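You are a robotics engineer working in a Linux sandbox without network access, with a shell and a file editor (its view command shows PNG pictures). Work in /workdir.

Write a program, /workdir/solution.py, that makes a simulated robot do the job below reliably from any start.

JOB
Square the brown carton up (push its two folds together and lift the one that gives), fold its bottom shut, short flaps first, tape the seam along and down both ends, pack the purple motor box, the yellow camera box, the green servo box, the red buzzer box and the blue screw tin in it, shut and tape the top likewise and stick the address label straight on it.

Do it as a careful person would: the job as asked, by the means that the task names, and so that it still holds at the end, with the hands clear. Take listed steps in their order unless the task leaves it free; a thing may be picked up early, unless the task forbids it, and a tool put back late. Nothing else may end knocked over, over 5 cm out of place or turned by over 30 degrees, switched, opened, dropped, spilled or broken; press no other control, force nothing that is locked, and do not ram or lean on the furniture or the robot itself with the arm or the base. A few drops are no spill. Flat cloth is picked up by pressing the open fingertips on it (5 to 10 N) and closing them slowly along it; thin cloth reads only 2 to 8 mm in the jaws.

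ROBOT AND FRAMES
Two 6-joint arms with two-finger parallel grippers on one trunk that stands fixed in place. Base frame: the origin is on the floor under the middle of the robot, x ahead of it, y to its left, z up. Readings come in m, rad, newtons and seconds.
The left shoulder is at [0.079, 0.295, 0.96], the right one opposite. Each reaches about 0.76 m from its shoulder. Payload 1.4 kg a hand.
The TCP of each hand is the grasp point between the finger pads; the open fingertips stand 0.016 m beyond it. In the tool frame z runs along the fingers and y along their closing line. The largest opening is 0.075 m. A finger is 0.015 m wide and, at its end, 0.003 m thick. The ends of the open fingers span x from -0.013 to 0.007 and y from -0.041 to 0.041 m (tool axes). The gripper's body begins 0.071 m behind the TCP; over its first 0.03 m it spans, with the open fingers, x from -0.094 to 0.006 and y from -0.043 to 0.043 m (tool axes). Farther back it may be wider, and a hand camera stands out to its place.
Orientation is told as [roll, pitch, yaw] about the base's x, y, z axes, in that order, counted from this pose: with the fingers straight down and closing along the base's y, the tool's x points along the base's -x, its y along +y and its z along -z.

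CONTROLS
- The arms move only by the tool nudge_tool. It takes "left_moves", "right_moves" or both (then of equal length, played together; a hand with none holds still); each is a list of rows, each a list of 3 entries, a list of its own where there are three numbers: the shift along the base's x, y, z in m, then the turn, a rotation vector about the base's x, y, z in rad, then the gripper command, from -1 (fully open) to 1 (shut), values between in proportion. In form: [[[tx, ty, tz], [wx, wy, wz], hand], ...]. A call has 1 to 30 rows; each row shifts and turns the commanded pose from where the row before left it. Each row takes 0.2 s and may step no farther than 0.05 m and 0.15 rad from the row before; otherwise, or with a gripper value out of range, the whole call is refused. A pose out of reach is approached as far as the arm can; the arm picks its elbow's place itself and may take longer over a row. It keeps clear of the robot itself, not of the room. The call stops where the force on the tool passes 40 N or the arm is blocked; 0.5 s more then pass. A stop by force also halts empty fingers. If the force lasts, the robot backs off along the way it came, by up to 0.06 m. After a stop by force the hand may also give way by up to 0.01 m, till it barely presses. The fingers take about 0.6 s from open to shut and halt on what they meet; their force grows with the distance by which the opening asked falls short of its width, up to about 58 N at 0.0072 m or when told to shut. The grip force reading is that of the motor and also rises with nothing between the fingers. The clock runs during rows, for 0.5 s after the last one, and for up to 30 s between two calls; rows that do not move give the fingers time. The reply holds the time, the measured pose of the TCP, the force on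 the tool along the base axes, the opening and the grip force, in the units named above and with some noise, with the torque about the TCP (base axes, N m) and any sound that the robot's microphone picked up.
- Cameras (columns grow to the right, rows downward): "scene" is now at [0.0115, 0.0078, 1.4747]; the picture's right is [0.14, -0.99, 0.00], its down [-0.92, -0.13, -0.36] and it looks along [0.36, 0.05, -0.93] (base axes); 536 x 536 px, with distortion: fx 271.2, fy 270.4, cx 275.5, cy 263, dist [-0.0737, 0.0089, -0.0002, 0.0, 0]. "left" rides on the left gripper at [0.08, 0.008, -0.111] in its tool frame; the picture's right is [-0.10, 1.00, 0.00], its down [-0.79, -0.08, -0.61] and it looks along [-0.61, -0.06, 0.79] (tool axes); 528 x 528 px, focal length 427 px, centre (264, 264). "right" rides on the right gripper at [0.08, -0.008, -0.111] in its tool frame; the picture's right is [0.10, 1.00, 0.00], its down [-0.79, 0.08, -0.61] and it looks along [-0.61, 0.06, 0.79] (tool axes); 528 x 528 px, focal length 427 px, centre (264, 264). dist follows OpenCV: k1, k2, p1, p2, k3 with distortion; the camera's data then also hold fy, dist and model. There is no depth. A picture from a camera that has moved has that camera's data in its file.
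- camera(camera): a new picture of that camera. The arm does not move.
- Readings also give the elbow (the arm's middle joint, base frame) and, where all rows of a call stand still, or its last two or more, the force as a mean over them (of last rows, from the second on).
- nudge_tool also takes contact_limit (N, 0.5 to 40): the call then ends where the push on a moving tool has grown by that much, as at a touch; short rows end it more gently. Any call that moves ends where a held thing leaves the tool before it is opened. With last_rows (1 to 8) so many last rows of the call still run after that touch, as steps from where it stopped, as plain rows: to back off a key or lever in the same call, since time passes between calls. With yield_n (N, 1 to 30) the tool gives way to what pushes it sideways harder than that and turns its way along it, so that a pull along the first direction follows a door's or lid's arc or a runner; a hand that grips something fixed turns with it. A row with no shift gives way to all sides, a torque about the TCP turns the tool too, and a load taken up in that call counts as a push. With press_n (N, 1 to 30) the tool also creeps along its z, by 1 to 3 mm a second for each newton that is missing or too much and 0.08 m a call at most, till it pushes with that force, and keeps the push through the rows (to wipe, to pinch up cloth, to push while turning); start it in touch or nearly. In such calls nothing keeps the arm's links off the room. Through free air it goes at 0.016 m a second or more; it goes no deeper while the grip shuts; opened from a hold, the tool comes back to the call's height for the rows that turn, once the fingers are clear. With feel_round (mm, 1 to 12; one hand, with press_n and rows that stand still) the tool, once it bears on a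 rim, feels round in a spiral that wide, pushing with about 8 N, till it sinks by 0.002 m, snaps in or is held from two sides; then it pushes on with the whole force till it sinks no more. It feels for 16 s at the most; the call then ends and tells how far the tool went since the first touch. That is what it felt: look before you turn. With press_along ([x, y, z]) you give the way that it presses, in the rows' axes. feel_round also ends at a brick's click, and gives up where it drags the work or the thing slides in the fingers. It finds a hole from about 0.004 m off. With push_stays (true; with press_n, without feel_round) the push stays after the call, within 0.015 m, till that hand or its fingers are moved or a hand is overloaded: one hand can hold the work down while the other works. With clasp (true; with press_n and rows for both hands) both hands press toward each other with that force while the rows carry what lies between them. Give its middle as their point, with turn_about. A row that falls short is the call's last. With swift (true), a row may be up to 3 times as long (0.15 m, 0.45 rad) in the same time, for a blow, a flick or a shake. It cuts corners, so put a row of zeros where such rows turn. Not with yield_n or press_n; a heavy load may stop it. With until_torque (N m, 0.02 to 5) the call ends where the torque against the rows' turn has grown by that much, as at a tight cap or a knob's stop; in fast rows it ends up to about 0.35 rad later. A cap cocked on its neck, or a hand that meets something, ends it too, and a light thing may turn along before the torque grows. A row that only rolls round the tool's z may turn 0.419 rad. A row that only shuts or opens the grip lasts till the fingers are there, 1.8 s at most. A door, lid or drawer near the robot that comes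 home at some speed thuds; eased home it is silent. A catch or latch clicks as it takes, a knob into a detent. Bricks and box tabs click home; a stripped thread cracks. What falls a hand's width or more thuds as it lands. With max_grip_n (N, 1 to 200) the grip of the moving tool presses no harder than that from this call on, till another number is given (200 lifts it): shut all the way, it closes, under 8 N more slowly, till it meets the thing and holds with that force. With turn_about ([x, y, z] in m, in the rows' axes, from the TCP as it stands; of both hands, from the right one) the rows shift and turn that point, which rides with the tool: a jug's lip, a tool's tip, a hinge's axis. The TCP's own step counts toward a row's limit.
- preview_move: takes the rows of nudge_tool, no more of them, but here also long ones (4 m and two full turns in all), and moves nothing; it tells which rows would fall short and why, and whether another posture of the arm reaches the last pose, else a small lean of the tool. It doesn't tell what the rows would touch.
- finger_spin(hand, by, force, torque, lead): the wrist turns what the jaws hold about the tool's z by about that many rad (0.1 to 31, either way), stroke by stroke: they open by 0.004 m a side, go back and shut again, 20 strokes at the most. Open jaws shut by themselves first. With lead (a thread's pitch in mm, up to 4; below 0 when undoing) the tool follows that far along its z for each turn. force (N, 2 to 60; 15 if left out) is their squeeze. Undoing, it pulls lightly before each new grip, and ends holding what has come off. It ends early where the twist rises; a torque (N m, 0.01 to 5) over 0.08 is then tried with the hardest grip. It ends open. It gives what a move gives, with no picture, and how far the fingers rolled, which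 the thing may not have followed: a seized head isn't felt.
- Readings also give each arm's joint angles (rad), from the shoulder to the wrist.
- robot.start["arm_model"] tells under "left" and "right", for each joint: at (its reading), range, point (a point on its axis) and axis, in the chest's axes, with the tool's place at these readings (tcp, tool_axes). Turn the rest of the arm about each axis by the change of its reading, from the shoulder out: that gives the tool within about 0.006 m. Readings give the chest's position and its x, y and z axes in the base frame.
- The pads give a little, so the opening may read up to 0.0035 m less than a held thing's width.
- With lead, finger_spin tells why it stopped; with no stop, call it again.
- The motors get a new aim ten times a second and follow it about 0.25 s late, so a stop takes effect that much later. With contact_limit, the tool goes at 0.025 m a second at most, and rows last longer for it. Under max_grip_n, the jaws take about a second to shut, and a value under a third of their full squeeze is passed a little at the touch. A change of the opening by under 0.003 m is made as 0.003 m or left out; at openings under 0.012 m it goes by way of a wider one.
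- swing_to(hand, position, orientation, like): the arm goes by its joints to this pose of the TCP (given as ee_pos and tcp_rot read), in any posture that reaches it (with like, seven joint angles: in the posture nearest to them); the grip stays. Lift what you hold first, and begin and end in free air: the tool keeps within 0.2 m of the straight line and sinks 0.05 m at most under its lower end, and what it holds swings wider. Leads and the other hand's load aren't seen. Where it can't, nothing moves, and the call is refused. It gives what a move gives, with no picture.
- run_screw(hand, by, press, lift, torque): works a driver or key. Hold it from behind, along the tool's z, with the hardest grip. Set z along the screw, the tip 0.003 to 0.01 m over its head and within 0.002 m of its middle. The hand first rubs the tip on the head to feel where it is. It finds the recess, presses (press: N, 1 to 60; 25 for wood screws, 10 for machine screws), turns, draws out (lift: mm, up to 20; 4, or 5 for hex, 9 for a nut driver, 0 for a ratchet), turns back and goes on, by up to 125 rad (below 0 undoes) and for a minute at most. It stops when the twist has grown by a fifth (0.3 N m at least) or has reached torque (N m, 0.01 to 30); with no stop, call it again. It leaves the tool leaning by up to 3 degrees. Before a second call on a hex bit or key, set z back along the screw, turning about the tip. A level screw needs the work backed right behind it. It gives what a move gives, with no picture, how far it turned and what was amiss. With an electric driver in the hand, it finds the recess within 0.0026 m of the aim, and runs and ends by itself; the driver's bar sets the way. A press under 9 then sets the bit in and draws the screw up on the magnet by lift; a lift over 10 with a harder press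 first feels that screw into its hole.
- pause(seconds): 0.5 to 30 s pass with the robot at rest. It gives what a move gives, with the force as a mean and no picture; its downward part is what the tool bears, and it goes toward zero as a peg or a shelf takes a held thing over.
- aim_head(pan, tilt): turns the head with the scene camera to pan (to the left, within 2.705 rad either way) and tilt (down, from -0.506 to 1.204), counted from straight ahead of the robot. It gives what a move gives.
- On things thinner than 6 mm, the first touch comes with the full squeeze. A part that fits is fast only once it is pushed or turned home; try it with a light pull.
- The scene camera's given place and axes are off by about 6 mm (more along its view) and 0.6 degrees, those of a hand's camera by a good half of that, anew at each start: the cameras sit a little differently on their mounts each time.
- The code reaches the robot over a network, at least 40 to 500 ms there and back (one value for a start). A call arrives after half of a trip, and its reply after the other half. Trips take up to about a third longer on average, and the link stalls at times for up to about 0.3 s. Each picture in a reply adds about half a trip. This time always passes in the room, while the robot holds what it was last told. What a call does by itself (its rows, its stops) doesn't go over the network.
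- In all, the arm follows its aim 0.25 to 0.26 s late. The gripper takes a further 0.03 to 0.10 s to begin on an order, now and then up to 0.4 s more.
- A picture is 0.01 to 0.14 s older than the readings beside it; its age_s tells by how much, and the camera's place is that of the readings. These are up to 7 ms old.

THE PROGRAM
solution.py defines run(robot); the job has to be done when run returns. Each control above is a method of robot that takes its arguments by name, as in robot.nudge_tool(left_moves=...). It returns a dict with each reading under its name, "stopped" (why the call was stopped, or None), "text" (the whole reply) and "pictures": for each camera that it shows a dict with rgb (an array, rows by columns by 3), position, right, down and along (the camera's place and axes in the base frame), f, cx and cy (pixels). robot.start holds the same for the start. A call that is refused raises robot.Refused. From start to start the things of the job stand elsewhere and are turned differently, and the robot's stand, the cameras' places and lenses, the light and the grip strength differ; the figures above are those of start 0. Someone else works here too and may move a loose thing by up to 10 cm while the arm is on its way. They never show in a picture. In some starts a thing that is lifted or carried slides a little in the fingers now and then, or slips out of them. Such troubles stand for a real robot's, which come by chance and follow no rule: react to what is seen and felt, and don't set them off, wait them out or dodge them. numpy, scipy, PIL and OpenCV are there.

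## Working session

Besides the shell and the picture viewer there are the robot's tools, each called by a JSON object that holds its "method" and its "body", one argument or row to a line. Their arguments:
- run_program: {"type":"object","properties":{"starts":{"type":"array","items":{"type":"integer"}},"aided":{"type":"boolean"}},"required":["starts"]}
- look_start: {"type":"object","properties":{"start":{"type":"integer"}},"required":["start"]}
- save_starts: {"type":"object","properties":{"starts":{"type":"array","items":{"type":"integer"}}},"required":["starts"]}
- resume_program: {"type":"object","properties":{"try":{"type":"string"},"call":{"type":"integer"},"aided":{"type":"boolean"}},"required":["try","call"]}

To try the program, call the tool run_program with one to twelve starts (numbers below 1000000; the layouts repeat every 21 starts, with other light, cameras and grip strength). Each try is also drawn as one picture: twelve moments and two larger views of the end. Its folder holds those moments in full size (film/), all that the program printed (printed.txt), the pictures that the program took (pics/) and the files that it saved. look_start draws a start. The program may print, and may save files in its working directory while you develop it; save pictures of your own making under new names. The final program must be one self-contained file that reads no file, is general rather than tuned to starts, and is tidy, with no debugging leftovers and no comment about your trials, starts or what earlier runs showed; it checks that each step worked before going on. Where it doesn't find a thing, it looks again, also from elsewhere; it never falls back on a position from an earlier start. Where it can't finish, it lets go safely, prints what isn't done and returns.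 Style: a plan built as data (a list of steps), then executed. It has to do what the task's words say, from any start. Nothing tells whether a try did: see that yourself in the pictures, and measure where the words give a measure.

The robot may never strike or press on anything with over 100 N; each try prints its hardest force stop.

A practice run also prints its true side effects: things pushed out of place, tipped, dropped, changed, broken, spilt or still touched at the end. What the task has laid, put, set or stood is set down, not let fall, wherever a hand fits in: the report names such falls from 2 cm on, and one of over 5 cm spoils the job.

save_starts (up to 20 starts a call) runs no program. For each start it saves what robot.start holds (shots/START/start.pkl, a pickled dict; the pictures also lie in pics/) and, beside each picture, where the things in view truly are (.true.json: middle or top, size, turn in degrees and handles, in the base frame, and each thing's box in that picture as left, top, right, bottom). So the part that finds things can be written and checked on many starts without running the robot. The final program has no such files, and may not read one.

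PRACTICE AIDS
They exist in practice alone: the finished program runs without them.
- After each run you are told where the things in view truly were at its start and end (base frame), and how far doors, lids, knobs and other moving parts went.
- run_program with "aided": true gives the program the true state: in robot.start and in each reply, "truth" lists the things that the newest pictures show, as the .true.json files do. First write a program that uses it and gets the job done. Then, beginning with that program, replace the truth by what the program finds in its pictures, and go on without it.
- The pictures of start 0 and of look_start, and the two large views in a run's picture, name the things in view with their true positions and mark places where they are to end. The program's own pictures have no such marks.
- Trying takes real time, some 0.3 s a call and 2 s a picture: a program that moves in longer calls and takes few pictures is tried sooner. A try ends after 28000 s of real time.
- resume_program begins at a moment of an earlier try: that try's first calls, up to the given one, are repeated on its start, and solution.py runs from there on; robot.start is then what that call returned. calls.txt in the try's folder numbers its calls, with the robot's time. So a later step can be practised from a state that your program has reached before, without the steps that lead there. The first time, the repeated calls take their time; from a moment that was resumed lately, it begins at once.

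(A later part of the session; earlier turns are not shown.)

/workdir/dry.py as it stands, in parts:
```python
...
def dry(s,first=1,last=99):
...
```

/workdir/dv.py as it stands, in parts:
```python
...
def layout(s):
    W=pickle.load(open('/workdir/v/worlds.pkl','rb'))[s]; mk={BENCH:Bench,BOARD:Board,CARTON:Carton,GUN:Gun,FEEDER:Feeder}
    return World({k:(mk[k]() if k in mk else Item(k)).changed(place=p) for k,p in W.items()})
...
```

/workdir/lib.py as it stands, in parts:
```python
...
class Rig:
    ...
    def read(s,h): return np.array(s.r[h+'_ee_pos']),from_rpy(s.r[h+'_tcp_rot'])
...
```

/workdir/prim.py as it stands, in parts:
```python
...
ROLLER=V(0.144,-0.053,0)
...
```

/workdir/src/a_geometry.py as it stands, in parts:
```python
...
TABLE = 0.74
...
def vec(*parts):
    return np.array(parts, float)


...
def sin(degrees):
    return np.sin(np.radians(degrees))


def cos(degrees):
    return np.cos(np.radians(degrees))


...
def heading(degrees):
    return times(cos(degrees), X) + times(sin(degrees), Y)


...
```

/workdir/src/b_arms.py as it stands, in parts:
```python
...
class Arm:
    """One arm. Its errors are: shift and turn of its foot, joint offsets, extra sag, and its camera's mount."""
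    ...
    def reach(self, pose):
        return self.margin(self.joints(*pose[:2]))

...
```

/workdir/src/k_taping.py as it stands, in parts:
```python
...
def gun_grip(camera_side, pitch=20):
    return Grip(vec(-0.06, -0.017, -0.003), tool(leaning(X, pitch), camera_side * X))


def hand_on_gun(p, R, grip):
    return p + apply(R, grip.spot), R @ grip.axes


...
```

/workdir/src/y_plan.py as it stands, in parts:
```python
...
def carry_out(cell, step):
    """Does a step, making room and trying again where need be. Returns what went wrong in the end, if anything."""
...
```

```bash
cd /workdir; cat src/j_*.py src/l_*.py src/y_*.py; cat mods.py dry.py
```

```text
# ---------------------------------------------------------------------------------------------------------------------
# Picking the things up, setting them aside and packing them
# ---------------------------------------------------------------------------------------------------------------------

# The hand that packs a thing, its place in the carton (to the left, ahead) and how far the hand may lean there. The
# places leave room for the short flaps to be folded far in.
Slot = namedtuple('Slot', 'hand left ahead leans')
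SLOTS = {TIN: Slot('right', 0.085, 0, (36, 50)), RED: Slot('left', -0.068, 0, (25, 40)),
         GREEN: Slot('right', 0.030, 0.027, (12, 25)), YELLOW: Slot('right', -0.014, 0.027, (5, 12)),
         PURPLE: Slot('left', -0.005, -0.028, (5, 15))}
FLOOR = TABLE + 0.0065
Grasp = namedtuple('Grasp', 'choice facing pitch width depth')


def grasps(item, crosswise=True):
    """Ways to take a thing from above: groups of (facing, pitch, width between the jaws, depth along the facing)."""
    pitches = range(0, 56, 5)
    if item.round:
        return [(*options(range(0, 360, 15), pitches), *item.size[:2])]
    groups = [(*options(item.place[2] + vec(90, 270), pitches), *item.size[:2])]
    return groups + [(*options(item.place[2] + vec(0, 180), pitches), *item.size[1::-1])] * crosswise


def grasp_poses(item, facing, pitch, heights):
    point = level(item.place, TABLE + max(item.size[2] - 0.012, 0.02)) + times(heights + 0 * pitch, Z)
    return point, tool(leaning(heading(facing), pitch), -heading(facing))


def plan_grasp(cell, name):
    """The best grasp from which a thing can be lowered into its slot."""
    item, slot, found = cell.world[name], SLOTS[name], []
    for (facing, pitch, width, depth), slack in itertools.product(grasps(item, name != RED), (0.02, 0.013)):
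        mismatch = np.abs(pitch - np.clip(pitch, *slot.leans))
        cost = 0.006 * mismatch + 0.001 * np.abs(pitch - np.mean(slot.leans)) + 9 * (mismatch > 25) - 15 * slack
        choice = cell.choose(slot.hand, grasp_poses(item, facing, pitch, vec(0.06, 0.03, 0)), width + slack, cost,
                             (name, BENCH), room=0.008)
        if choice.way and mismatch[choice.index] <= 25:
            found.append(Grasp(choice, facing[choice.index, 0], pitch[choice.index, 0], width + slack, depth))
    return max(found, key=lambda grasp: grasp.choice.score, default=None)


def pick(cell, name, hand, way, width):
    """Takes a thing by way of three waypoints and lifts it. Returns its pose in the tool frame."""
    rig, servo = cell.rig, Servo(cell.rig)
    cell.travel(hand, way[0], width)
    way = cell.confirm(name, way, hand, 'scene')
    for pose in way[1], way[2], way[2]:
        require(not servo.go({hand: pose}, step=0.015), f'the hand met something beside the {name}')
    item = cell.world[name]
    if np.abs(rig.jaws(hand, 0, max_grip_n=20) - item.size).min() > 0.006:
        rig.jaws(hand, width)
        rig.move({hand: way[0]}, 0.02)
        raise Trouble(f'the fingers missed the {name}')
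    (p, R), (centre, axes) = rig.pose(hand), item.pose()
    spot = (centre - p) @ R * vec(1, 0, 1)
    cell.load[hand] = np.array([np.r_[spot, norm(item.size) / 2 - 0.008]])
    cell.world.things.pop(name)
    cell.notes[hand] = name, item, rig.opening(hand)
    carry(cell, hand, lambda: cell.go({hand: way[0]}, step=0.02))
    return spot, R.T @ axes


def carry(cell, hand, move):
    """Makes a move with a thing in the hand. A thing that is lost on the way is looked for afresh."""
    name, item, width = cell.notes[hand]
    try:
        move()
    finally:
        if cell.rig.opening(hand) < width - 0.008:
            cell.load[hand], cell.world.things[name] = NO_LOAD, item
            del cell.notes[hand]
            cell.rig.take_over(hand)
            raise Trouble(f'the {name} slipped out of the fingers')


def let_go(cell, hand, way, lead):
    """Opens the jaws a little and takes the hand back along some waypoints."""
    cell.rig.jaws(hand, cell.notes.pop(hand)[2] + 0.012)
    cell.load[hand] = NO_LOAD
    cell.go({hand: [shifted(pose, lead) for pose in way]}, step=0.02)


def free_places(cell, name, keep_out):
    """Places on the table for a thing, the best first: near, clear of all else, and outside the work's area."""
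    item, world = cell.world[name], cell.world
    points = grid(np.arange(0.28, 0.66, 0.015), np.arange(-0.5, 0.5, 0.015), [TABLE + item.height]).T
    points = points[(world[BENCH].room(points) > 0.035) & (norm(points - item.pose()[0]) < 0.3)]
    gap = box_gaps(points[:, None], 0.03, world.boxes(name, BENCH)).min(1)
    if keep_out:
        gap = np.minimum(gap, (norm(points[:, None] - keep_out[0]) - keep_out[1]).min(1) - 0.022)
    middle = level(work_spot(cell, TAPING_SPOT), points[0, 2])
    cost = (0.3 * norm(points - item.pose()[0]) + 2 * np.maximum(0.04 - gap, 0)
            + 2 * np.maximum(0.21 - norm(points - middle), 0)
            + np.maximum(0.04 - box_gaps(points[:, None], 0.03, cell.notes.get('reserved', BODY)).min(1), 0))
    return points[gap > 0.012][np.argsort(cost[gap > 0.012])]


def set_aside(cell, name, keep_out=None):
    """Moves a thing to a free place, turned so that it can be packed from there."""
    item, world, home = cell.world[name], cell.world, cell.rig.arms[SLOTS[name].hand].home
    blocked = None
    for point in free_places(cell, name, keep_out)[:120:3]:
        moved = item.changed(place=level(point, bearing(point - home) + 90))
        cell.world = world.having({name: moved})
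        later = plan_grasp(cell, name)
        cell.world = world
        if not later or later.choice.blockers:
            continue
        found, period = [], 180 if item.size[0] > item.size[1] else 90
        for (facing, pitch, width, _), hand, slack in itertools.product(grasps(item), SIDE, (0.02, 0.013)):
            turn = wrap(moved.place[2] - item.place[2], period) * (not item.round)
            poses = zip(grasp_poses(item, facing, pitch, vec(0.06, 0.03, 0)),
                        grasp_poses(moved, facing + turn, pitch, vec(0.06, 0.02, 0.001)))
            poses = [np.concatenate([np.broadcast_to(part, (len(pitch), 3) + part.shape[2:]) for part in pair], 1)
                     for pair in poses]
            choice = cell.choose(hand, poses, width + slack, 0.002 * pitch - 15 * slack, (name, BENCH), room=0.008)
            found.append((choice, width + slack))
        choice, width = max(found, key=lambda pair: pair[0].score)
        if choice.way and not choice.blockers:
            break
        blocked = blocked or choice.blockers and choice
    else:
        raise InTheWay(blocked.blockers, blocked.swept) if blocked else Trouble(f'there is no place for the {name}')
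    hand, way, servo = choice.hand, choice.way, Servo(cell.rig)
    pick(cell, name, hand, way[:3], width)
    carry(cell, hand, lambda: cell.travel(hand, way[3]))
    carry(cell, hand, lambda: [servo.go({hand: pose}, step=0.015) for pose in way[3:]])
    let_go(cell, hand, way[4:2:-1], servo.lead[hand])
    cell.world.things[name] = moved


def plan_descent(cell, name, grasp, held):
    """Waypoints that lower a thing, held at some pose in the tool frame, into its slot."""
    slot, item, carton = SLOTS[name], cell.notes[SLOTS[name].hand][1], cell.carton
    left = carton.side(Y)[2]
    ahead, inwards = away(left), -left * SIDE[slot.hand]
    lean, extra = options(np.linspace(*slot.leans, 4), range(0, 41, 8))
    u = vec(1, 0.75, 0.5, 0.25, 0.1, 0)
    R = about(np.cross(-Z, ahead), 7 * slot.ahead / 0.027) @ tool(leaning(inwards, lean), -inwards)
    corners = held[0] + grid(*((-h, h) for h in item.size / 2 * (0.85, 0.85, 1) ** np.int_(item.round))).T @ held[1].T
    drop = apply(R[:, :, None], corners)[..., 2].min(-1)
    middle = level(carton.place) + left * slot.left + ahead * slot.ahead
    p = level(middle - apply(R, held[0])) + times(FLOOR + 0.001 - drop, Z)
    p = p + times(u, 0.165 * Z - 0.6 * slot.ahead * ahead)
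    R = about(np.cross(heading(bearing(middle - cell.rig.arms[slot.hand].home)), Z), extra * np.maximum(2 * u - 1, 0)) @ R
    load, cell.load[slot.hand] = cell.load[slot.hand], NO_LOAD
    choice = cell.choose(slot.hand, (p, R), cell.notes[slot.hand][2] + 0.004, 0.006 * np.abs(lean - grasp.pitch)
                         + 0.002 * extra, (CARTON, BENCH), [plate._replace(half=plate.half - 0.004) for plate in
                                                            carton.boxes()], room=0.008)
    cell.load[slot.hand] = load
    return best_of(choice).way


def in_carton(cell, name, pictures):
    """Whether pictures show a thing's colour inside the carton."""
    item, (p, R) = Item(name), cell.carton.pose()
    points = level(p, FLOOR + 0.8 * item.size[2]) + grid(np.arange(-0.104, 0.105, 0.004),
                                                         np.arange(-0.068, 0.069, 0.004), [0]).T @ R.T
    for picture in pictures:
        shown = points[sample(picture.likeness(item.colour) * picture.clear, picture.project(points)[:, None])[:, 0] > 0.5]
        for plate in cell.carton.solids():
            shown = shown[entry(plate.corners, picture.p, shown - picture.p) > 1]
        if len(shown) * 0.004 ** 2 > 0.15 * item.area:
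            return True
    return False


def pack(cell, name):
    rig, hand = cell.rig, SLOTS[name].hand
    cell.look(CARTON)
    if not in_carton(cell, name, cell.pictures('scene')):
        cell.look(name)
        if not (grasp := plan_grasp(cell, name)):
            set_aside(cell, name)
            cell.look(name)
            require(grasp := plan_grasp(cell, name), f'the {name} cannot be taken')
        held = pick(cell, name, hand, best_of(grasp.choice).way, grasp.width)
        way, servo, item = plan_descent(cell, name, grasp, held), Servo(rig), cell.notes[hand][1]
        carry(cell, hand, lambda: cell.travel(hand, way[0]))
        carry(cell, hand, lambda: [servo.go({hand: pose}, step=0.015) for pose in way])
        let_go(cell, hand, way[-2::-1], servo.lead[hand])
        if not in_carton(cell, name, cell.pictures(hand, 'scene')):
            cell.park()
            if not in_carton(cell, name, [cell.view(hand, cell.carton.pose()[0], -Z + 0.2 * X, 0.3)]):
                cell.world.things[name] = item
                raise Trouble(f'the {name} is not in the carton')
    cell.world.things.pop(name, None)


# ---------------------------------------------------------------------------------------------------------------------
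# The label
# ---------------------------------------------------------------------------------------------------------------------

LABEL_BITE = 0.018                                      # how far the fingertips reach over the label's free end
LABEL_ASIDE = 0.033                                     # from the seam to the label's middle


def label_axes(ahead, slope, swing, turn):
    """Tool axes with the jaws above and below a label that slopes down ahead; the fingers are swung in its plane."""
    down, across = times(cos(slope), ahead) - times(sin(slope), Z), np.cross(Z, ahead)
    return tool(times(cos(swing), down) + times(sin(swing), across),
                times(turn * cos(swing), across) - times(turn * sin(swing), down))


def plan_label(cell):
    """Waypoints for the left hand to pull the label off the feeder and to lay it on the carton."""
    (centre, A), carton = cell.world[FEEDER].pose(), cell.carton
    inwards, ahead = -A[:, 0], carton.side(X)[2]
    slope, swing, turn, side = options((20, 28, 36), range(-60, 61, 15), (-1, 1), (1, -1))
    s = LABEL_BITE - LABEL[0] / 2 - vec(0.058, 0.038, 0.023, 0.01, 0, 0.002, 0.01, 0.023, 0.038, 0.048)
    z = vec(0.005, 0, 0, 0, 0, 0.012, 0.03, 0.055, 0.08, 0.12)
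    taking = at(centre + times(s, inwards) + times(z, Z), label_axes(inwards, slope, swing, turn), TIP)
    z = vec(0.1, 0.08, 0.068, 0.055, 0.04, 0.025, 0.014, 0.007)
    s = np.r_[[-0.02] * 3, LABEL[0] / 2 - np.sqrt((LABEL[0] - LABEL_BITE) ** 2 - z[3:] ** 2)]
    s, z = np.r_[s, s[-1] - vec(0.008, 0.016, 0.025, 0.04, 0.06)], np.r_[z, 0.0146, 0.016, 0.018, 0.021, 0.05]
    middle = carton.pose()[0] + HALF[2] * Z + times(side * LABEL_ASIDE, np.cross(Z, ahead))
    laying = at(middle + times(s, ahead) + times(z, Z), label_axes(ahead, np.maximum(slope - 6, 22), swing, turn), TIP)
    poses = [np.concatenate([np.broadcast_to(part, taking[0].shape[:1] + (count,) + part.shape[2:])
                             for part, count in zip(pair, (10, len(s)))], 1) for pair in zip(taking, laying)]
    top = Box(*carton.pose(), HALF - 0.01 * Z)
    cost = 0.01 * slope + 0.003 * np.abs(swing) + 0.03 * (turn - side)
    choice = best_of(cell.choose('left', poses, 0.03, cost, (FEEDER, CARTON), [top]))
    return choice.way[:10], choice.way[10:], middle[choice.index, 0], ahead


def plan_wipe(cell, middle, ahead, holding):
    """Waypoints for the right fingertips to press the label on, from its far part to the end that was held."""
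    arm = cell.rig.arms['left']
    pitch, swing, turn = options((20, 30, 40), range(0, 360, 30), (1, -1))
    R = tool(leaning(heading(swing), pitch), times(turn, np.cross(Z, ahead)))
    poses = at(middle + times(vec(0.035, 0.035, 0.035, 0), ahead) + times(vec(0.03, 0.008, 0, 0), Z), R, TIP + 0.002 * Z)
    top = Box(*cell.carton.pose(), HALF - 0.014 * Z)
    return best_of(cell.choose('right', poses, 0, 0.003 * pitch, (CARTON,), [top],
                               arm.balls(arm.joints(*holding), hand_balls(0.014)), 0.02)).way


def stick_label(cell):
    """The left hand lays the label down, far end first; the right one presses it on before the left one lets go."""
    cell.look(CARTON, FEEDER)
    rig, servo = cell.rig, Servo(cell.rig)
    taking, laying, middle, ahead = plan_label(cell)
    over, close, far, halfway = plan_wipe(cell, middle, ahead, laying[7])
    cell.travel('left', taking[0], 0.032)
    taking = cell.confirm(FEEDER, taking, 'left', 'scene')
    for pose in taking[:5]:
        servo.go({'left': pose})
    rig.jaws('left', 0, max_grip_n=200)
    for pose in taking[5:]:
        servo.go({'left': pose})
    cell.expect(FEEDER, loaded=False)
    R = laying[0][1]
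    cell.load['left'] = np.array([np.r_[TIP + (s * ahead + y * np.cross(Z, ahead) + z * Z) @ R, 0.02]
                                  for y in (-0.02, 0.02) for s, z in ((0.02, -0.012), (0.06, -0.045))])
    cell.travel('left', laying[0])
    cell.load['left'], servo = NO_LOAD, Servo(rig)
    for pose in laying[1:8]:
        servo.go({'left': pose})
    cell.travel('right', over, 0)
    wiping = Servo(rig)
    wiping.go({'right': close})

    def wipe(pose):
        pressing = rig.arms['right'].pressing(shifted(pose, level(wiping.lead['right'])), 6 * Z)
        cell.go({'right': pressing}, step=0.006, hold=1)

    wipe(far)
    wipe(halfway)
    rig.jaws('left', 0.014)
    for pose in laying[8:]:
        servo.go({'left': pose})
    cell.park('left')
    wipe(shifted(halfway, -0.05 * ahead))
    cell.go({'right': shifted(halfway, 0.04 * Z - 0.05 * ahead)})
    cell.park()


# ---------------------------------------------------------------------------------------------------------------------
# The plan
# ---------------------------------------------------------------------------------------------------------------------

Step = namedtuple('Step', 'text action arguments', defaults=[()])

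PLAN = [
    Step('find the things and calibrate the arms', get_ready),
    Step('square the carton up', square_up),
    Step('stand it bottom up', stand_up),
    Step('slide it in front of the robot', slide_to, [SHORT_FLAP_SPOT]),
    Step("fold the bottom's short flaps", fold_bottom_short_flaps),
    Step('lay the tape gun ready', lay_gun_crosswise),
    Step('turn the carton for taping', slide_to, [TAPING_SPOT]),
    Step("fold the bottom's long flaps", fold_long_flaps),
    Step('tape the bottom', tape_seam),
    Step('turn the carton over', turn_over),
    Step('turn it for packing', slide_to, [PACKING_SPOT]),
    Step("bend the top's short flaps out", flare_short_flaps),
    *(Step(f'pack the {name}', pack, [name]) for name in SLOTS),
    Step("fold the top's short flaps", fold_top_short_flaps),
    Step('turn the carton for taping', slide_to, [TAPING_SPOT]),
    Step("fold the top's long flaps", fold_long_flaps),
    Step('tape the top', tape_seam),
    Step('stick the label on', stick_label),
    Step('put the tape gun back', put_gun_back),
    Step('take the hands clear', Cell.park),
]


def let_go_safely(cell):
    """Sets down what the hands hold and takes them up and away."""
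    for hand in SIDE:
        cell.rig.take_over(hand)
        cell.rig.nudge(hand, 0.04 * Z, step=0.01)


def clear_way(cell, obstruction, depth=0):
    for name in obstruction.names:
        cell.look(name)
        try:
            set_aside(cell, name, obstruction.swept)
        except InTheWay as further:
            require(depth < 2, str(further))
            clear_way(cell, InTheWay(further.names, joined(obstruction.swept, further.swept)), depth + 1)
            set_aside(cell, name, obstruction.swept)


def carry_out(cell, step):
    """Does a step, making room and trying again where need be. Returns what went wrong in the end, if anything."""
    failures, obstruction = [], None
    for _ in range(10):
        try:
            if obstruction:
                pending, obstruction = obstruction, None
                clear_way(cell, pending)
            step.action(cell, *step.arguments)
            return None
        except InTheWay as trouble:
            obstruction = trouble
        except Trouble as trouble:
            print(f'{step.text}: {trouble}')
            failures += [trouble] * (not isinstance(trouble, Moved))
            let_go_safely(cell)
            if len(failures) == 3:
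                break
    return str(failures[-1] if failures else 'there is no room')


def run(robot):
    cell = Cell(robot)
    for index, step in enumerate(PLAN):
        if reason := carry_out(cell, step):
            print(f'Stopped, because {reason}. Not done: ' + '; '.join(step.text for step in PLAN[index:]))
            return
    print('The carton is packed, taped and labelled.')
import glob
def source(pattern='[a-y]_*.py'): return ''.join(open(f).read() for f in sorted(glob.glob('/workdir/src/'+pattern)))
"""kinematic dry run of the PLAN on the modelled layouts"""
from dv import *
import sys,traceback
V=False
class Dry:
    def __init__(s):
        s.start=pickle.load(open('/workdir/shots/0/start.pkl','rb')); s.r=dict(s.start); s.A={h:Arm(h) for h in SIDE}; s.t=0
        s.P={h:(np.array(s.r[h+'_ee_pos']),Rotation.from_euler('xyz',s.r[h+'_tcp_rot']).as_matrix()@DOWN) for h in SIDE}; s.low=9
    def rep(s,**k):
        for h,(p,R) in s.P.items(): s.r[h+'_ee_pos']=p; s.r[h+'_tcp_rot']=Rotation.from_matrix(R@DOWN).as_euler('xyz'); s.r[h+'_joint angles']=np.insert(s.A[h].joints(p,R),2,0)
        return {**s.r,'stopped':None,**k}
    def nudge_tool(s,left_moves=None,right_moves=None,contact_limit=None,**k):
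        if contact_limit: return s.rep(stopped='touch')
        s.t+=0.2*len(left_moves or right_moves)+0.7
        for h,M in(('left',left_moves),('right',right_moves)):
            for d,w,gr in M or []:
                assert norm(d)<=0.05 and norm(w)<=0.15,('row',d,w); p,R=s.P[h]; s.P[h]=p+d,spin(w)@R; m=s.A[h].reach(s.P[h])
                if m<-0.02 : s.low=min(s.low,m)
                if m<-5: raise Trouble('DRY out of reach '+h)
                s.r[h+'_opening']=(1-gr)/2*OPEN if gr<1 else s.shut(h)
        return s.rep()
    def shut(s,h):
        p=s.P[h][0]; c=s.cell
        if h in c.notes: return c.notes[h][2]
        for n in c.items():
            if norm(c.world[n].pose()[0]-p)<0.025: return c.world[n].size[0]
        if h=='right' and('grip' in c.notes or GUN in c.world.things and norm(c.world[GUN].pose()[0]-p)<0.08): return HANDLE
        return 0.003
    def pause(s,seconds): s.t+=seconds; return s.rep()
    def aim_head(s,**k): return s.rep()
Cell.pictures=lambda s,*c:[]
Cell.follow=lambda s,n,p:True
Cell.confirm=lambda s,n,w,*c:w
Cell.measure_carton=lambda s,*a,**k:1
import dv
dv.measure_grip=lambda *a:None
_in=[False]
def _inc(c,n,p): _in[0]=not _in[0]; return not _in[0]
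dv.in_carton=_inc
_sa=dv.set_aside
def sa(c,n,k=None): p=c.world[n].place; _sa(c,n,k); LOG.append(f"aside {n.split()[0]} {norm((c.world[n].place-p)[:2]):.2f}")
dv.set_aside=sa
_bo=dv.best_of
def bo(*C):
    b=max(C,key=lambda c:c.score); f=sys._getframe(1).f_code.co_name
    if not b.way: raise Trouble('no pose in '+f)
    b=_bo(*C); m=Arm(b.hand).reach((np.array([w[0] for w in b.way]),np.array([w[1] for w in b.way]))).min()
    if m<0.1 or V: LOG.append(f'{f}:{b.hand[0]} m{m:.2f}'+(f' s{b.score:.2f}' if V else ''))
    return b
dv.best_of=bo
def dry(s,first=1,last=99):
    global LOG
    r=Dry(); c=Cell(r); r.cell=c; c.world=layout(s); c.padding=0; ims=[]; out=[]; t0=time.time()
    for i,st in enumerate(PLAN):
        if i<first or i>last: continue
        LOG=[]; r.low=9; _in[0]=False; why=carry_out(c,st)
        if LOG or why or r.low<0: out.append(f"[{i}] "+', '.join(LOG)+(f' LOW {r.low:.2f}' if r.low<0 else '')+(' FAIL '+why if why else ''))
        if i in(1,5,8,11,22) or why: ims.append(topview(c.world,f'{s}:{i}'))
        if why: break
    print(s,f'{r.t:.0f}s/{time.time()-t0:.0f}s',' '.join(out),flush=True); return ims,c
if __name__=='__main__':
    dv.print=lambda *a:None; A=[int(a) for a in sys.argv[1:]] or [s for s in range(21) if s!=13]; V=len(A)==1; ims=[]
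    for s in A: I=dry(s)[0]; ims+=I if V else I[-1:]
    sheet(ims,4)
```

```bash
cd /workdir; cat src/k_*.py; cat dv.py
```

```text
# ---------------------------------------------------------------------------------------------------------------------
# The tape gun
# ---------------------------------------------------------------------------------------------------------------------

# The gun is moved about with the hand's camera towards its handle's end, but taping needs the camera towards the
# nose. The wrist can only take it that way once it has been laid down crosswise.
Grip = namedtuple('Grip', 'spot axes')                  # the TCP and the tool's axes in the gun's frame
GUN_WEIGHT, GUN_MIDDLE = 5.0, vec(0.02, 0, 0)
GUN_DROOP = vec(0.02, 0.0067, 0.0148, 0.461, 0.491, 0.762), vec(0.002, 0.008, 0.047)
GRIP_GIVE = 1 / 33                                      # rad per N m that the gun turns in the jaws
HANDLE = 0.0217


def gun_grip(camera_side, pitch=20):
    return Grip(vec(-0.06, -0.017, -0.003), tool(leaning(X, pitch), camera_side * X))


def hand_on_gun(p, R, grip):
    return p + apply(R, grip.spot), R @ grip.axes


def hold_gun(cell, grip):
    cell.notes['grip'] = grip
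    cell.load['right'] = np.c_[(GUN_BALLS[:, :3] - grip.spot) @ grip.axes, GUN_BALLS[:, 3]]
    cell.rig.arms['right'].payload = GUN_WEIGHT, (GUN_MIDDLE - grip.spot) @ grip.axes
    cell.rig.renew_aim('right')


def drop_gun(cell, gun):
    del cell.notes['grip']
    cell.load['right'], cell.rig.arms['right'].payload, cell.world.things[GUN] = NO_LOAD, (0.0, np.zeros(3)), gun
    cell.rig.renew_aim('right')


def held_gun(cell):
    """The pose of the gun in the hand."""
    (p, R), grip = cell.rig.pose('right'), cell.notes['grip']
    return at(p, R @ grip.axes.T, grip.spot)


def check_gun(cell):
    if cell.rig.opening('right') < HANDLE / 2:
        p, R = held_gun(cell)
        drop_gun(cell, Gun(level(p, bearing(R[:, 0]))))
        cell.rig.take_over('right')
        raise Trouble('the tape gun slipped out of the fingers')


def measure_grip(cell, *cameras):
    """Finds how the gun sits in the jaws."""
    check_gun(cell)
    (p, R), grip, screens = cell.rig.pose('right'), cell.notes['grip'], cell.world.screens()
    pictures = [cell.rig.picture(camera) for camera in cameras]

    def changed(values):
        return Grip(grip.spot + values[:3], spin(values[3:]) @ grip.axes)

    def stage(values):
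        return gun_solids(*at(p, R @ changed(values).axes.T, changed(values).spot)) + screens, pictures

    result = fit(stage, np.zeros(6), vec(0.006, 0.002, 0.006, 0.03, 0.09, 0.02), (1, 0.5, 0.2), (3, 2, 1.2))
    require(result.match > 0.7 * GOOD_MATCH, 'the tape gun is not to be made out in the hand')
    hold_gun(cell, changed(result.values))


def gun_command(cell, pose, force=np.zeros(3)):
    """The command under which the hand with the gun rests at a pose while the roller is pushed with a force."""
    arm, grip = cell.rig.arms['right'], cell.notes['grip']
    q = arm.joints(*pose)
    require(np.isfinite(q).all(), 'a pose is out of reach')
    droop = GUN_DROOP[0] * arm.torques(q, GUN_DROOP[1] @ grip.axes, -Z)
    return arm.pose(q - droop - JOINT_GIVE * arm.torques(q, (ROLLER - grip.spot) @ grip.axes, force))


def gun_ways(gun, grip, heights):
    p, R = hand_on_gun(*gun.pose(), grip)
    return p + times(heights, Z), np.broadcast_to(R, (len(heights), 3, 3))


def take_gun(cell, grips):
    """Takes the gun by its handle, with the best of some grips, and lifts it."""
    cell.look(GUN)
    rig, gun, servo = cell.rig, cell.world[GUN], Servo(cell.rig)
    poses = [np.array(part) for part in zip(*(gun_ways(gun, grip, vec(0.07, 0.035, 0)) for grip in grips))]
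    choice = best_of(cell.choose('right', poses, 0.05, 0.02 * np.arange(len(grips)), (GUN, BENCH)))
    cell.travel('right', choice.way[0], 0.05)
    way = cell.confirm(GUN, choice.way, 'right', 'scene')
    for pose in way[1], way[2], way[2]:
        servo.go({'right': pose}, step=0.02)
    if abs(rig.jaws('right', 0, max_grip_n=200) - HANDLE) > 0.005:
        rig.jaws('right', 0.05)
        rig.move({'right': way[0]})
        raise Trouble('the fingers missed the tape gun')
    cell.notes.setdefault('gun home', cell.world[GUN])
    cell.world.things.pop(GUN)
    hold_gun(cell, grips[choice.index])
    rig.move({'right': shifted(way[2], 0.1 * Z)}, 0.02, hold=1)
    measure_grip(cell, 'right', 'scene')


def lay_gun(cell, gun):
    rig, servo = cell.rig, Servo(cell.rig)
    way = [gun_command(cell, pose) for pose in zip(*gun_ways(gun, cell.notes['grip'], vec(0.09, 0.03, 0.003)))]
    try:
        cell.travel('right', way[0])
    finally:
        check_gun(cell)
    measure_grip(cell, 'right', 'scene')
    way = list(zip(*gun_ways(gun, cell.notes['grip'], vec(0.04, 0.015, 0.001))))
    for pose in way:
        rig.move({'right': gun_command(cell, shifted(pose, servo.lead['right']))}, 0.012, hold=1)
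        servo.lead['right'] -= 0.8 * (rig.pose('right')[0] - pose[0])
    rig.jaws('right', 0.05)
    drop_gun(cell, gun)
    cell.go({'right': shifted(way[-1], 0.08 * Z)}, step=0.025)


def crosswise_place(cell, home):
    """A place near its home where the gun can lie crosswise, in reach of both grips and out of the work's way."""
    world, arm = cell.world, cell.rig.arms['right']
    x, y, yaw = grid(np.arange(0.36, 0.62, 0.02), np.arange(-0.42, -0.24, 0.015), range(55, 111, 6))
    R = yawed(yaw)
    p = np.stack([x, y, 0 * x + TABLE + Gun.height], -1) - R @ ROLL
    margin = np.min([arm.reach(shifted(hand_on_gun(p, R, gun_grip(side)), z * Z)) for side in (1, -1) for z in (0, 0.1)], 0)
    support = np.minimum(world[BENCH].room(p + R @ ROLL) - 0.06, world[BENCH].room(p + R @ ROLLER) - 0.01)
    centres = p[:, None] + GUN_BALLS[:, :3] @ np.swapaxes(R, 1, 2)
    middle = level(work_spot(cell, TAPING_SPOT), p[0, 2])
    cost = (3 * np.maximum(0.25 - margin, 0) + 9 * (margin < 0.06) + 9 * (support < 0)
            + 8 * np.maximum(0.2 - norm(centres - middle).min(1), 0) + 0.2 * norm(p - home.pose()[0]))
    for name in set(world.things) - {BENCH, GUN, CARTON}:
        gap = box_gaps(centres, GUN_BALLS[:, 3], world[name].boxes()).min(1)
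        cost += (gap < 0.008) * (0.5 if name in SIZES else 9) + 4 * np.clip(0.04 - gap, 0, 0.04)
    require(cost.min() < 9, 'there is no place to lay the tape gun crosswise')
    return Gun(level(p[cost.argmin()], yaw[cost.argmin()]))


def carrying_grips():
    return [gun_grip(-1, pitch) for pitch in (20, 30, 10)]


def taping_grips():
    return [gun_grip(1, pitch) for pitch in (20, 15)]


def lay_gun_crosswise(cell):
    cell.look(GUN)
    if abs(wrap(cell.world[GUN].place[2] - 80)) > 35:
        gun = crosswise_place(cell, cell.world[GUN])
        cell.notes['reserved'] = gun.boxes()
        cell.need_room(gun.balls(0.015))
        take_gun(cell, carrying_grips())
        lay_gun(cell, gun)


def put_gun_back(cell):
    home = cell.notes['gun home']
    for attempt in range(4):
        cell.look(GUN)
        error = cell.world[GUN].place - home.place
        if norm(error[:2]) < 0.025 and abs(wrap(error[2])) < 12:
            return
        require(attempt < 3, 'the tape gun does not get back to its place')
        take_gun(cell, carrying_grips())
        lay_gun(cell, home)


class Roller:
    """Guides the gun's roller in the middle plane of the carton and follows the faces that it feels. A point of its
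    path is (s, z, tilt): along the seam towards the robot and up from the carton's middle, and the handle's slope."""

    def __init__(self, cell):
        self.cell, self.lead = cell, np.zeros(3)
        self.middle, self.along = cell.carton.pose()[0], cell.carton.side(-X)[2]

    def axes(self, tilt):
        nose, back = -cos(tilt) * self.along - sin(tilt) * Z, cos(tilt) * Z - sin(tilt) * self.along
        return np.array([nose, back, np.cross(nose, back)]).T

    def pose(self, s, z, tilt, shift=0.0):
        point, R = self.middle + s * self.along + z * Z + shift, self.axes(tilt)
        return hand_on_gun(point - R @ ROLLER, R, self.cell.notes['grip'])

    def give(self, tilt, force):
        """How far the roller yields to a force as the gun turns in the jaws."""
        R = self.axes(tilt)
        lever = R @ (ROLLER - self.cell.notes['grip'].spot)
        return np.cross(R[:, 2], lever) * (R[:, 2] @ np.cross(lever, force)) * GRIP_GIVE

    def felt(self, normal):
        """The force on the roller, from how far the joints trail their command."""
        rig, grip, arm = self.cell.rig, self.cell.notes['grip'], self.cell.rig.arms['right']
        q, trust = rig.joints('right'), 1 / vec(2, 4, 4, 10, 10, 10)
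        trail = q - arm.joints(*rig.aim['right']) - GUN_DROOP[0] * arm.torques(q, GUN_DROOP[1] @ grip.axes, -Z)
        per_newton = JOINT_GIVE * arm.torques(q, (ROLLER - grip.spot) @ grip.axes, normal) * trust
        return per_newton @ (trail * trust) / (per_newton @ per_newton)

    def go(self, s, z, tilt, face=0, force=0.0, left=None):
        """Moves to a point, pressing on a face: -90 is the far wall, 0 the top and 90 the near wall."""
        cell, normal = self.cell, self.along * sin(face) + Z * cos(face)
        pose = self.pose(s, z, tilt, self.lead - self.give(tilt, normal * force))
        try:
            cell.go({'right': gun_command(cell, pose, normal * force), **({'left': left} if left else {})},
                    step=0.008, turn=0.05)
        finally:
            check_gun(cell)
        p, R = held_gun(cell)
        miss = p + R @ ROLLER - (self.middle + s * self.along + z * Z)
        miss += self.give(tilt, normal * self.felt(normal)) if force else 0
        depth = normal * (normal @ miss) * (force > 0)
        self.lead = np.clip(self.lead - 0.6 * (miss - depth), -0.015, 0.015)
        if force >= 3:
            self.middle = self.middle + 0.7 * depth
            require(norm(miss) < 0.018, 'the roller has lost the carton')

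    def round_edge(self, s, faces, tilt):
        for face in faces:
            self.go(s + 0.0135 * sin(face), 0.047 + 0.0135 * cos(face), tilt)

    def sweep(self, points):
        """The balls of the right arm and the gun at some points of the path."""
        arm = self.cell.rig.arms['right']
        q = np.array([arm.joints(*self.pose(*point)) for point in points])
        require(arm.margin(q).min() > 0, 'the tape gun cannot reach the whole seam')
        return joined(arm.balls(q, self.cell.hand('right')))


LEG = 0.006                                             # the roller's height on the walls at the ends of the tape
FAR_WALL = [(-0.15, 0.035, 78), (-0.124, LEG, 78), (-0.103, 0.06, 76)]
NEAR_WALL = [(0.1, 0.058, 42), (0.124, 0.047, 40), (0.124, LEG, 38), (0.13, LEG, 62), (0.165, LEG, 62)]


def plan_flap_hold(cell, roller):
    """Waypoints for the left jaws to press both long flaps down, astride the seam."""
    s, pitch = options((0.03, 0.045, 0.06), (30, 20, 40))
    heights, widths = vec(0.115, 0.1, 0.085, 0.07, 0.058, 0.05, 0.047), vec(55, 55, 55, 47.5, 41.5, 37.5, 36) / 1000
    poses = at(roller.middle + times(s, roller.along) + times(heights, Z),
               tool(leaning(-roller.along, pitch), roller.along), vec(0.003, 0, 0.016))
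    choice = best_of(cell.choose('left', poses, 0.055, 3 * s + 0.005 * np.abs(pitch - 30), (CARTON,),
                                 other=roller.sweep(FAR_WALL)))
    return [pose + (width,) for pose, width in zip(choice.way, widths)]


def plan_top_hold(cell, roller):
    """Waypoints for the left fingertips to press on the top, clear of the gun at the near wall."""
    arm, left = cell.rig.arms['left'], np.cross(roller.along, Z)
    s, pitch, swing, roll = options((-0.05, -0.03), range(10, 51, 10), range(-100, 1, 20), range(0, 360, 30))
    R = tool(leaning(yawed(swing) @ -roller.along, pitch), yawed(roll) @ roller.along)
    poses = at(roller.middle + times(s, roller.along) + 0.035 * left + times(HALF[2] + vec(0.03, 0.008, 0), Z), R, 0.018 * Z)
    points, axes, p, _ = arm.chain(arm.joints(poses[0][:, -1], R[:, 0]))
    twist = np.nan_to_num(norm((np.cross(p[:, None] - points, Z) * axes).sum(-1)[:, 3:]))
    top = Box(roller.middle, yawed(bearing(roller.along)), HALF - 0.014 * Z)
    return best_of(cell.choose('left', poses, 0, 1.5 * twist, (CARTON,), [top], roller.sweep(NEAR_WALL))).way


def run_tape(cell):
    """Rolls the tape up the far wall, along the seam and down the near wall, and cuts it there."""
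    rig, roller, left_arm = cell.rig, Roller(cell), cell.rig.arms['left']
    along, press = roller.along, 4.5
    hold, pressed = plan_flap_hold(cell, roller), 0.018 * Z
    cell.travel('right', gun_command(cell, roller.pose(*FAR_WALL[0])))
    roller.go(-0.142, LEG, 78)
    measure_grip(cell, 'right', 'scene')
    cell.travel('left', hold[0])
    servo = Servo(rig)
    for pose in hold[:-1]:
        servo.go({'left': pose})
    down = shifted(hold[-1], level(servo.lead['left']))
    cell.go({'left': left_arm.pressing(down, 16 * Z, pressed)}, step=0.005, turn=0.03, hold=2)
    expect_flap_pair(cell, 90)
    cell.measure_carton(cell.pictures('scene', 'left', 'right'), 0.5)
    roller.middle = cell.carton.pose()[0]

    roller.go(-0.135, LEG, 78)
    roller.go(-0.128, LEG, 78)
    roller.go(-0.124, LEG, 78, -90, 1)
    roller.go(-0.124, LEG, 78, -90, press, left_arm.pressing(down, 16 * Z + 3.5 * along, pressed))
    for z in (0.016, 0.026, 0.036, 0.04):
        roller.go(-0.124, z, 78, -90, press)
    roller.go(-0.126, 0.04, 78, left=left_arm.pressing(down, 10 * Z, pressed))
    roller.round_edge(-HALF[0], (-90, -45, 0), 77)
    roller.go(-0.103, 0.059, 76)
    for s, force in ((-0.103, 2), (-0.103, press), (-0.095, press)):
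        roller.go(s, 0.057, 76, 0, force)

    cell.go({'left': down}, step=0.008)
    aside = 0.025 * Z + 0.11 * np.cross(along, Z) + 0.04 * along
    cell.go({'left': [shifted(down, 0.02 * Z), shifted(down[:2], aside) + (0,)]}, step=0.02)
    for s in (-0.07, -0.04, -0.01, 0.02, 0.05, 0.08, 0.092):
        roller.go(s, 0.057, np.interp(s, (-0.1, 0.1), (74, 43)), 0, press)

    over, close, down = plan_top_hold(cell, roller)
    cell.travel('left', over, 0)
    servo = Servo(rig)
    servo.go({'left': close})
    down = shifted(down, level(servo.lead['left']))
    cell.go({'left': down}, step=0.01)
    cell.go({'left': left_arm.pressing(down, 18 * Z, pressed)}, step=0.005, turn=0.03, hold=2)
    roller.go(0.103, 0.057, 41, 0, press)
    roller.go(0.103, 0.06, 41)
    roller.round_edge(HALF[0], (0, 45, 90), 38)
    roller.go(0.127, 0.037, 38)
    roller.go(0.124, 0.037, 38, 90, 1.5)
    roller.go(0.124, 0.037, 38, 90, press, left_arm.pressing(down, 18 * Z - 3 * along, pressed))
    for z in (0.026, 0.016, LEG):
        roller.go(0.124, z, 38, 90, press)
    for s, tilt in ((0.124, 46), (0.125, 54), (0.13, 62)):
        roller.go(s, LEG, tilt, 90, 2.9)
    cell.go({'right': shifted(rig.aim['right'], 0.04 * along), 'left': left_arm.pressing(down, 10 * Z, pressed)}, step=0.01)
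    cell.go({'left': [down, over]}, step=0.01)


def tape_seam(cell):
    cell.look(CARTON, GUN)
    cell.see_carton(0.5, 0, 6)
    rest = cell.world[GUN]
    take_gun(cell, taping_grips())
    run_tape(cell)
    cell.park('left')
    lay_gun(cell, rest)
    cell.see_carton(1.5, 0, 10)
    require(flap_pair(cell).min() > 80, 'the tape does not hold the flaps')
    cell.carton.flaps[1] = 90

"""dev helpers: exec the modules, load calibration data, draw overlays"""
import mods,pickle,time,os
exec(mods.source(os.environ.get('MODS','[a-y]_*.py')))
np.set_printoptions(precision=4,suppress=True,linewidth=170)
class Fake:
    def __init__(s): s.start=pickle.load(open('/workdir/shots/0/start.pkl','rb'))
def truth_of(D):
    T={}
    for d in D:
        for t in d[3]: T[t['name']]=t
    return T
def true_things(T):
    o={n:vec(*T[n]['centre'][:2],T[n]['yaw']) for n in SIZES if n in T}
    for k,n,d in((CARTON,'brown carton',180),(FEEDER,'address label',-90),(GUN,'red tape gun',0)):
        if n in T: o[k]=vec(*T[n]['centre'][:2],T[n]['yaw']+d)
    return o
def load(s):
    D=pickle.load(open(f'runs/085_start{s}/cal.pkl','rb')); g=Rig(Fake()); P=[]
    for n,d,j,t in D[:-1]:
        p=g.placed(Picture(n,d,j.get(n)))
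        for h,a in g.arms.items(): a.hide_in(p,j[h],OPEN)
        P.append(p)
    return g,P,true_things(truth_of(D))
def errs(w,o,align=False):
    K=[k for k in o if k in w.things]; A=np.array([w[k].place for k in K]); B=np.array([o[k] for k in K]); a=0; t=0
    if align:
        a0,b0=A[:,:2].mean(0),B[:,:2].mean(0); u,v=A[:,:2]-a0,B[:,:2]-b0; a=np.degrees(np.arctan2((u[:,0]*v[:,1]-u[:,1]*v[:,0]).sum(),(u*v).sum())); A=np.c_[u@yawed(a)[:2,:2].T+b0,A[:,2]+a]
    return ' '.join(f"{k.split()[0][:3]} {d[0]*1000:.0f},{d[1]*1000:.0f},{0 if k==TIN else wrap(d[2],360 if k not in SIZES else 180 if k in(RED,GREEN) else 90):.0f}" for k,d in zip(K,A-B))
def draw(solids,pic,crop=None,k=2):
    x,y,w=crop or (0,0,pic.rgb.shape[0]); im=np.clip(cv2.resize(pic.image[y:y+w,x:x+w,::-1]*(0.6+0.4*pic.clear[y:y+w,x:x+w,None]),None,fx=k,fy=k,interpolation=cv2.INTER_CUBIC)*235,0,255).astype(np.uint8).copy(); o=Outline(solids,pic)
    for p,u in zip(o.pixels,o.outer): cv2.circle(im,tuple(int(v) for v in ((p-(x,y)+0.5)*k-0.5).round()),1,(255,0,255) if u else (255,255,0),-1)
    return im
def sheet(ims,cols,size=None):
    if size: ims=[cv2.resize(i,(size,size*i.shape[0]//i.shape[1]),interpolation=cv2.INTER_AREA) for i in ims]
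    ims=ims+[ims[0]*0]*(-len(ims)%cols); cv2.imwrite('/workdir/v/a.png',np.vstack([np.hstack(ims[i:i+cols]) for i in range(0,len(ims),cols)]))
def layout(s):
    W=pickle.load(open('/workdir/v/worlds.pkl','rb'))[s]; mk={BENCH:Bench,BOARD:Board,CARTON:Carton,GUN:Gun,FEEDER:Feeder}
    return World({k:(mk[k]() if k in mk else Item(k)).changed(place=p) for k,p in W.items()})
def topview(w,tag='',marks=(),S=400):
    im=np.full((int(0.66*S),int(1.1*S),3),255,np.uint8); px=lambda P:np.round(np.c_[(0.55-P[:,1])*S,(0.86-P[:,0])*S]).astype(np.int32)
    C={'table':(200,230,200),'card':(120,160,200),'purple':(160,40,140),'yellow':(0,220,220),'green':(0,150,0),'red':(0,0,220),'blue':(220,60,0),'tape':(0,120,220),'white':(190,190,190),'dark':(0,0,0),None:(60,60,60)}
    for t in sorted(w.things.values(),key=lambda t:t.height):
        for so in t.solids(): h=cv2.convexHull(px(so.corners.reshape(-1,3))); cv2.fillConvexPoly(im,h,C[so.colour]); cv2.polylines(im,[h],True,(70,70,70),1)
    for x in(.3,.5,.7):
        for y in(-.3,0,.3): cv2.drawMarker(im,tuple(int(v) for v in px(np.array([[x,y]]))[0]),(255,0,255),0,6)
    for m in marks: cv2.circle(im,tuple(int(v) for v in px(np.array([m]))[0]),3,(0,0,0),-1)
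    cv2.putText(im,str(tag),(5,20),0,0.6,(0,0,0),2); return im
```

```bash
cd /workdir; python - <<'E'
s=open('dry.py').read()
s=s.replace("dv.print=lambda *a:None; A=","dv.print=lambda *a:LOG.append('<'+str(a[0]).split(': ',1)[-1]+'>'); dv.let_go_safely=_raise; A=")
s=s.replace("def dry(s,","class Stop(Exception): pass\ndef _raise(c): raise Stop()\ndef dry(s,")
s=s.replace("why=carry_out(c,st)","why=None\n        try: why=carry_out(c,st)\n        except Stop as e:\n            why='@'+'/'.join(f.name+':'+str(f.lineno) for f in traceback.extract_tb(e.__context__.__traceback__)[1:5])")
open('dry.py','w').write(s)
E
python dry.py 4
```

```text
4 273s/3s [1] plan_hold:l m0.61 s0.20, aside green 0.09, plan_hold:l m0.61 s0.20, plan_lift:r m0.25 s0.31 [2] stand_up:l m0.17 s0.09 [4] crease_short_flap:r m0.75 s0.32, crease_short_flap:l m0.25 s0.21, crease_short_flap:l m0.63 s0.32, crease_short_flap:r m0.30 s0.17 [5] take_gun:r m1.01 s0.25 [6] drag:l m0.48 s0.13 [7] plan_flap_pair:l m0.23 s0.13, plan_flap_pair:r m0.47 s0.25 [8] take_gun:r m0.31 s0.25, <the tape gun cannot reach the whole seam> FAIL @tape_seam:2303/run_tape:2245/plan_flap_hold:2225/sweep:2209
```

```bash
cd /workdir; cat > t40.py <<'E'
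from dv import *
arm=Arm('right')
pts=[(-0.15,0.035,78),(-0.142,LEG,78),(-0.124,LEG,78),(-0.103,0.06,76),(-0.04,.057,65),(0.02,.057,55),(0.1,0.058,42),(0.124,0.047,40),(0.124,LEG,38),(0.13,LEG,62),(0.165,LEG,62)]
def m(x,y,yaw,grip,pts=pts):
    al=heading(yaw); mid=vec(x,y,TABLE+0.048); o=[]
    for s,z,t in pts:
        nose,back=-cos(t)*al-sin(t)*Z,cos(t)*Z-sin(t)*al; R=np.array([nose,back,np.cross(nose,back)]).T
        o.append(arm.reach(hand_on_gun(mid+s*al+z*Z-R@ROLLER,R,grip)))
    return np.array(o)
if __name__=='__main__':
  for p in (10,15,20,25,30):
    print(p)
    for yaw in (140,150,155,163,170): print(yaw,m(.46,.02,yaw,gun_grip(1,p)).round(2))
  print(layout(4)[BENCH].place)
E
python t40.py; grep -n "def tape" -A75 prim.py | head -150
```

```text
10
140 [1.   1.   0.98 1.13 0.94 0.89 0.84 0.8  0.64 0.84 0.87]
150 [0.82 0.83 0.86 0.92 0.94 0.78 0.75 0.7  0.49 0.71 0.74]
155 [0.73 0.74 0.77 0.82 0.96 0.74 0.64 0.64 0.43 0.63 0.63]
163 [0.6  0.61 0.63 0.67 0.88 0.7  0.49 0.46 0.35 0.51 0.49]
170 [0.49 0.5  0.51 0.55 0.72 0.69 0.38 0.32 0.24 0.44 0.4 ]
15
140 [1.05 1.06 1.1  1.17 1.02 0.97 0.86 0.79 0.77 0.98 0.99]
150 [0.86 0.88 0.91 0.97 1.01 0.85 0.82 0.84 0.64 0.78 0.81]
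155 [0.78 0.79 0.82 0.87 1.02 0.81 0.71 0.71 0.57 0.69 0.71]
163 [0.65 0.66 0.68 0.73 0.96 0.76 0.55 0.51 0.44 0.58 0.56]
170 [0.55 0.56 0.57 0.61 0.8  0.73 0.43 0.37 0.28 0.5  0.46]
20
140 [1.09 1.11 1.14 1.22 1.1  1.05 0.8  0.72 0.7  1.03 0.95]
150 [0.92 0.93 0.96 1.02 1.09 0.92 0.9  0.88 0.79 0.86 0.89]
155 [0.84 0.85 0.87 0.93 1.1  0.88 0.78 0.78 0.71 0.77 0.78]
163 [0.72 0.72 0.74 0.79 1.03 0.82 0.61 0.58 0.5  0.65 0.63]
170 [0.49 0.62 0.64 0.68 0.88 0.79 0.49 0.43 0.33 0.57 0.53]
25
140 [1.14 1.16 1.19 1.2  1.2  1.12 0.74 0.67 0.64 1.   0.93]
150 [0.94 0.99 1.01 1.08 1.18 1.01 0.9  0.81 0.78 0.95 0.99]
155 [0.83 0.91 0.93 0.99 1.18 0.95 0.86 0.86 0.79 0.85 0.87]
163 [0.6  0.77 0.81 0.86 1.11 0.89 0.68 0.65 0.56 0.72 0.72]
170 [0.32 0.56 0.7  0.72 0.96 0.85 0.55 0.49 0.39 0.64 0.6 ]
30
140 [1.02 1.14 1.19 1.08 1.3  1.07 0.69 0.62 0.59 0.97 0.91]
150 [0.82 0.96 1.04 0.97 1.27 1.1  0.83 0.75 0.72 1.05 1.06]
155 [0.7  0.86 0.94 0.89 1.27 1.04 0.92 0.82 0.79 0.95 0.97]
163 [0.45 0.65 0.77 0.75 1.19 0.96 0.76 0.73 0.64 0.81 0.8 ]
170 [0.07 0.42 0.58 0.59 1.04 0.92 0.62 0.57 0.45 0.71 0.68]
[0.6555 0.039  0.3197]
325:def tape(g):
326-    st(g); c,t=box(g); t=-t*np.sign(t[0]); n=np.cross(t,Z); r=Roll(g,c,t)
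327-    def info(tag): s=guninfo(g,t); print(tag,r.F,(r.e*1000).round(),'dc',local(g,r.c,t),s[s.index('true'):s.index('w.z')])
328-    print([round(float(margin('right',*gunpose(g,c+t*S+Z*z,t,e))),2) for S,z,e in[(-0.15,0.03,78),(-0.124,-0.008,78),(-0.103,0.06,76),(0,0.057,58),(0.103,0.057,41),(0.124,-0.008,38),(0.13,-0.008,62)]])
329-    goto(g,'right',loaded(g,gunpose(g,c-t*0.15+Z*0.03,t,78))); r.go(-0.14,-0.008,78); regun(g)
330-    HP=lambda z,w:holdpose(c,t,0.03,z,30,w)
331-    goto(g,'left',HP(0.115,0.055),0.055); s=Servo(g,'left'); s.go(HP(0.10,0.055))
332-    for z in(0.085,0.07,0.058,0.05): s.go(HP(z,0.055-(0.085-z)*0.5))
333-    A=HP(0.047,0.036); A=(A[0]+s.c*V(1,1,0),)+A[1:]; g.move(left=pressed('left',A,Z*16),step=0.005,turn=0.03,hold=2); print(g.force('left'),(g.pose('left')[0]-A[0])*1000,st(g,K4)); r.c,_=box(g)
334-    r.go(-0.128,-0.008,78)
335-    r.go(-0.124,-0.008,78,-90,1); r.go(-0.124,-0.008,78,-90,4.5,left=pressed('left',A,Z*16+t*3.5)); info('wall')
336-    for z in(0.008,0.024,0.036,0.04): r.go(-0.124,z,78,-90,4.5)
337-    r.go(-0.126,0.04,78,left=pressed('left',A,Z*10))
338-    for a in(-90,-45,0): r.go(-0.1135+0.0135*np.sin(np.radians(a)),0.047+0.0135*np.cos(np.radians(a)),77)
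339-    r.go(-0.103,0.059,76); r.go(-0.103,0.057,76,0,2); r.go(-0.103,0.057,76,0,4.5); info('press'); r.go(-0.095,0.057,76,0,4.5)
340-    g.move(left=A,step=0.008); p,R=A[:2]; g.move(left=[(p+Z*0.02,R),(p+Z*0.025+n*0.11+t*0.04,R,1.0)],step=0.02)
341-    for S in np.arange(-0.07,0.09,0.03): r.go(S,0.057,np.interp(S,[-0.1,0.1],[74,43]),0,4.5)
342-    r.go(0.092,0.057,43,0,4.5); info(92)
343-    w=toppress(g,c,t); goto(g,'left',(w[0]+Z*0.03,w[1]),0); s=Servo(g,'left'); s.go((w[0]+Z*0.008,w[1])); w=(w[0]+s.c*V(1,1,0),w[1]); g.move(left=w,step=0.01); g.move(left=pressed('left',w,Z*18),step=0.005,turn=0.03,hold=2)
344-    r.go(0.103,0.057,41,0,4.5); r.go(0.103,0.060,41)
345-    for a in(0,45,90): r.go(0.1135+0.0135*np.sin(np.radians(a)),0.047+0.0135*np.cos(np.radians(a)),38)
346-    r.go(0.127,0.037,38); r.go(0.124,0.037,38,90,1.5); r.go(0.124,0.037,38,90,4.5,left=pressed('left',w,Z*18-t*3)); info('press')
347-    for z in(0.024,0.008,-0.008): r.go(0.124,z,38,90,4.5)
348-    info(z)
349-    for e in(46,54,62): r.go(0.124+max(0,e-52)*0.0006,-0.008,e,90,2.9)
350-    p,R=g.cmd['right']; g.move(right=[(p+t*0.04,R)],left=pressed('left',w,Z*10),step=0.01)
351-    g.move(left=[w,(w[0]+Z*0.03,w[1])],step=0.01); park(g,'left'); print(st(g,K4))
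352-def labelR(d,pitch,sx): p=np.radians(pitch); return tool(d*np.cos(p)-Z*np.sin(p),np.cross(Z,d)*sx)
353-TIP=V(-0.003,0,0.016)
354-def linfo(g,cam='scene'):
355-    g.look(cam); t=g.truth['address label']; p,R=g.pose('left'); return f"label {t['centre']} yaw {t['yaw']} tilt {t['tilt']} z {t['foot_top_z']} size {t['size']} rel {((np.array(t['centre'])-p)@R*1000).round()} F {g.force('left')} open {g.r['left_opening']}"
356-def lloc(g,d,cam='scene'):
357-    g.look(cam); t=g.truth['address label']; c=g.mem['carton'][0]; return f"lab {local(g,np.array(t['centre']),d)} dyaw {(t['yaw']-90-np.degrees(np.arctan2(d[1],d[0]))+90)%180-90:.1f} tilt {t['tilt']} z {((np.array(t['foot_top_z'])-c[2])*1000).round()}"
```

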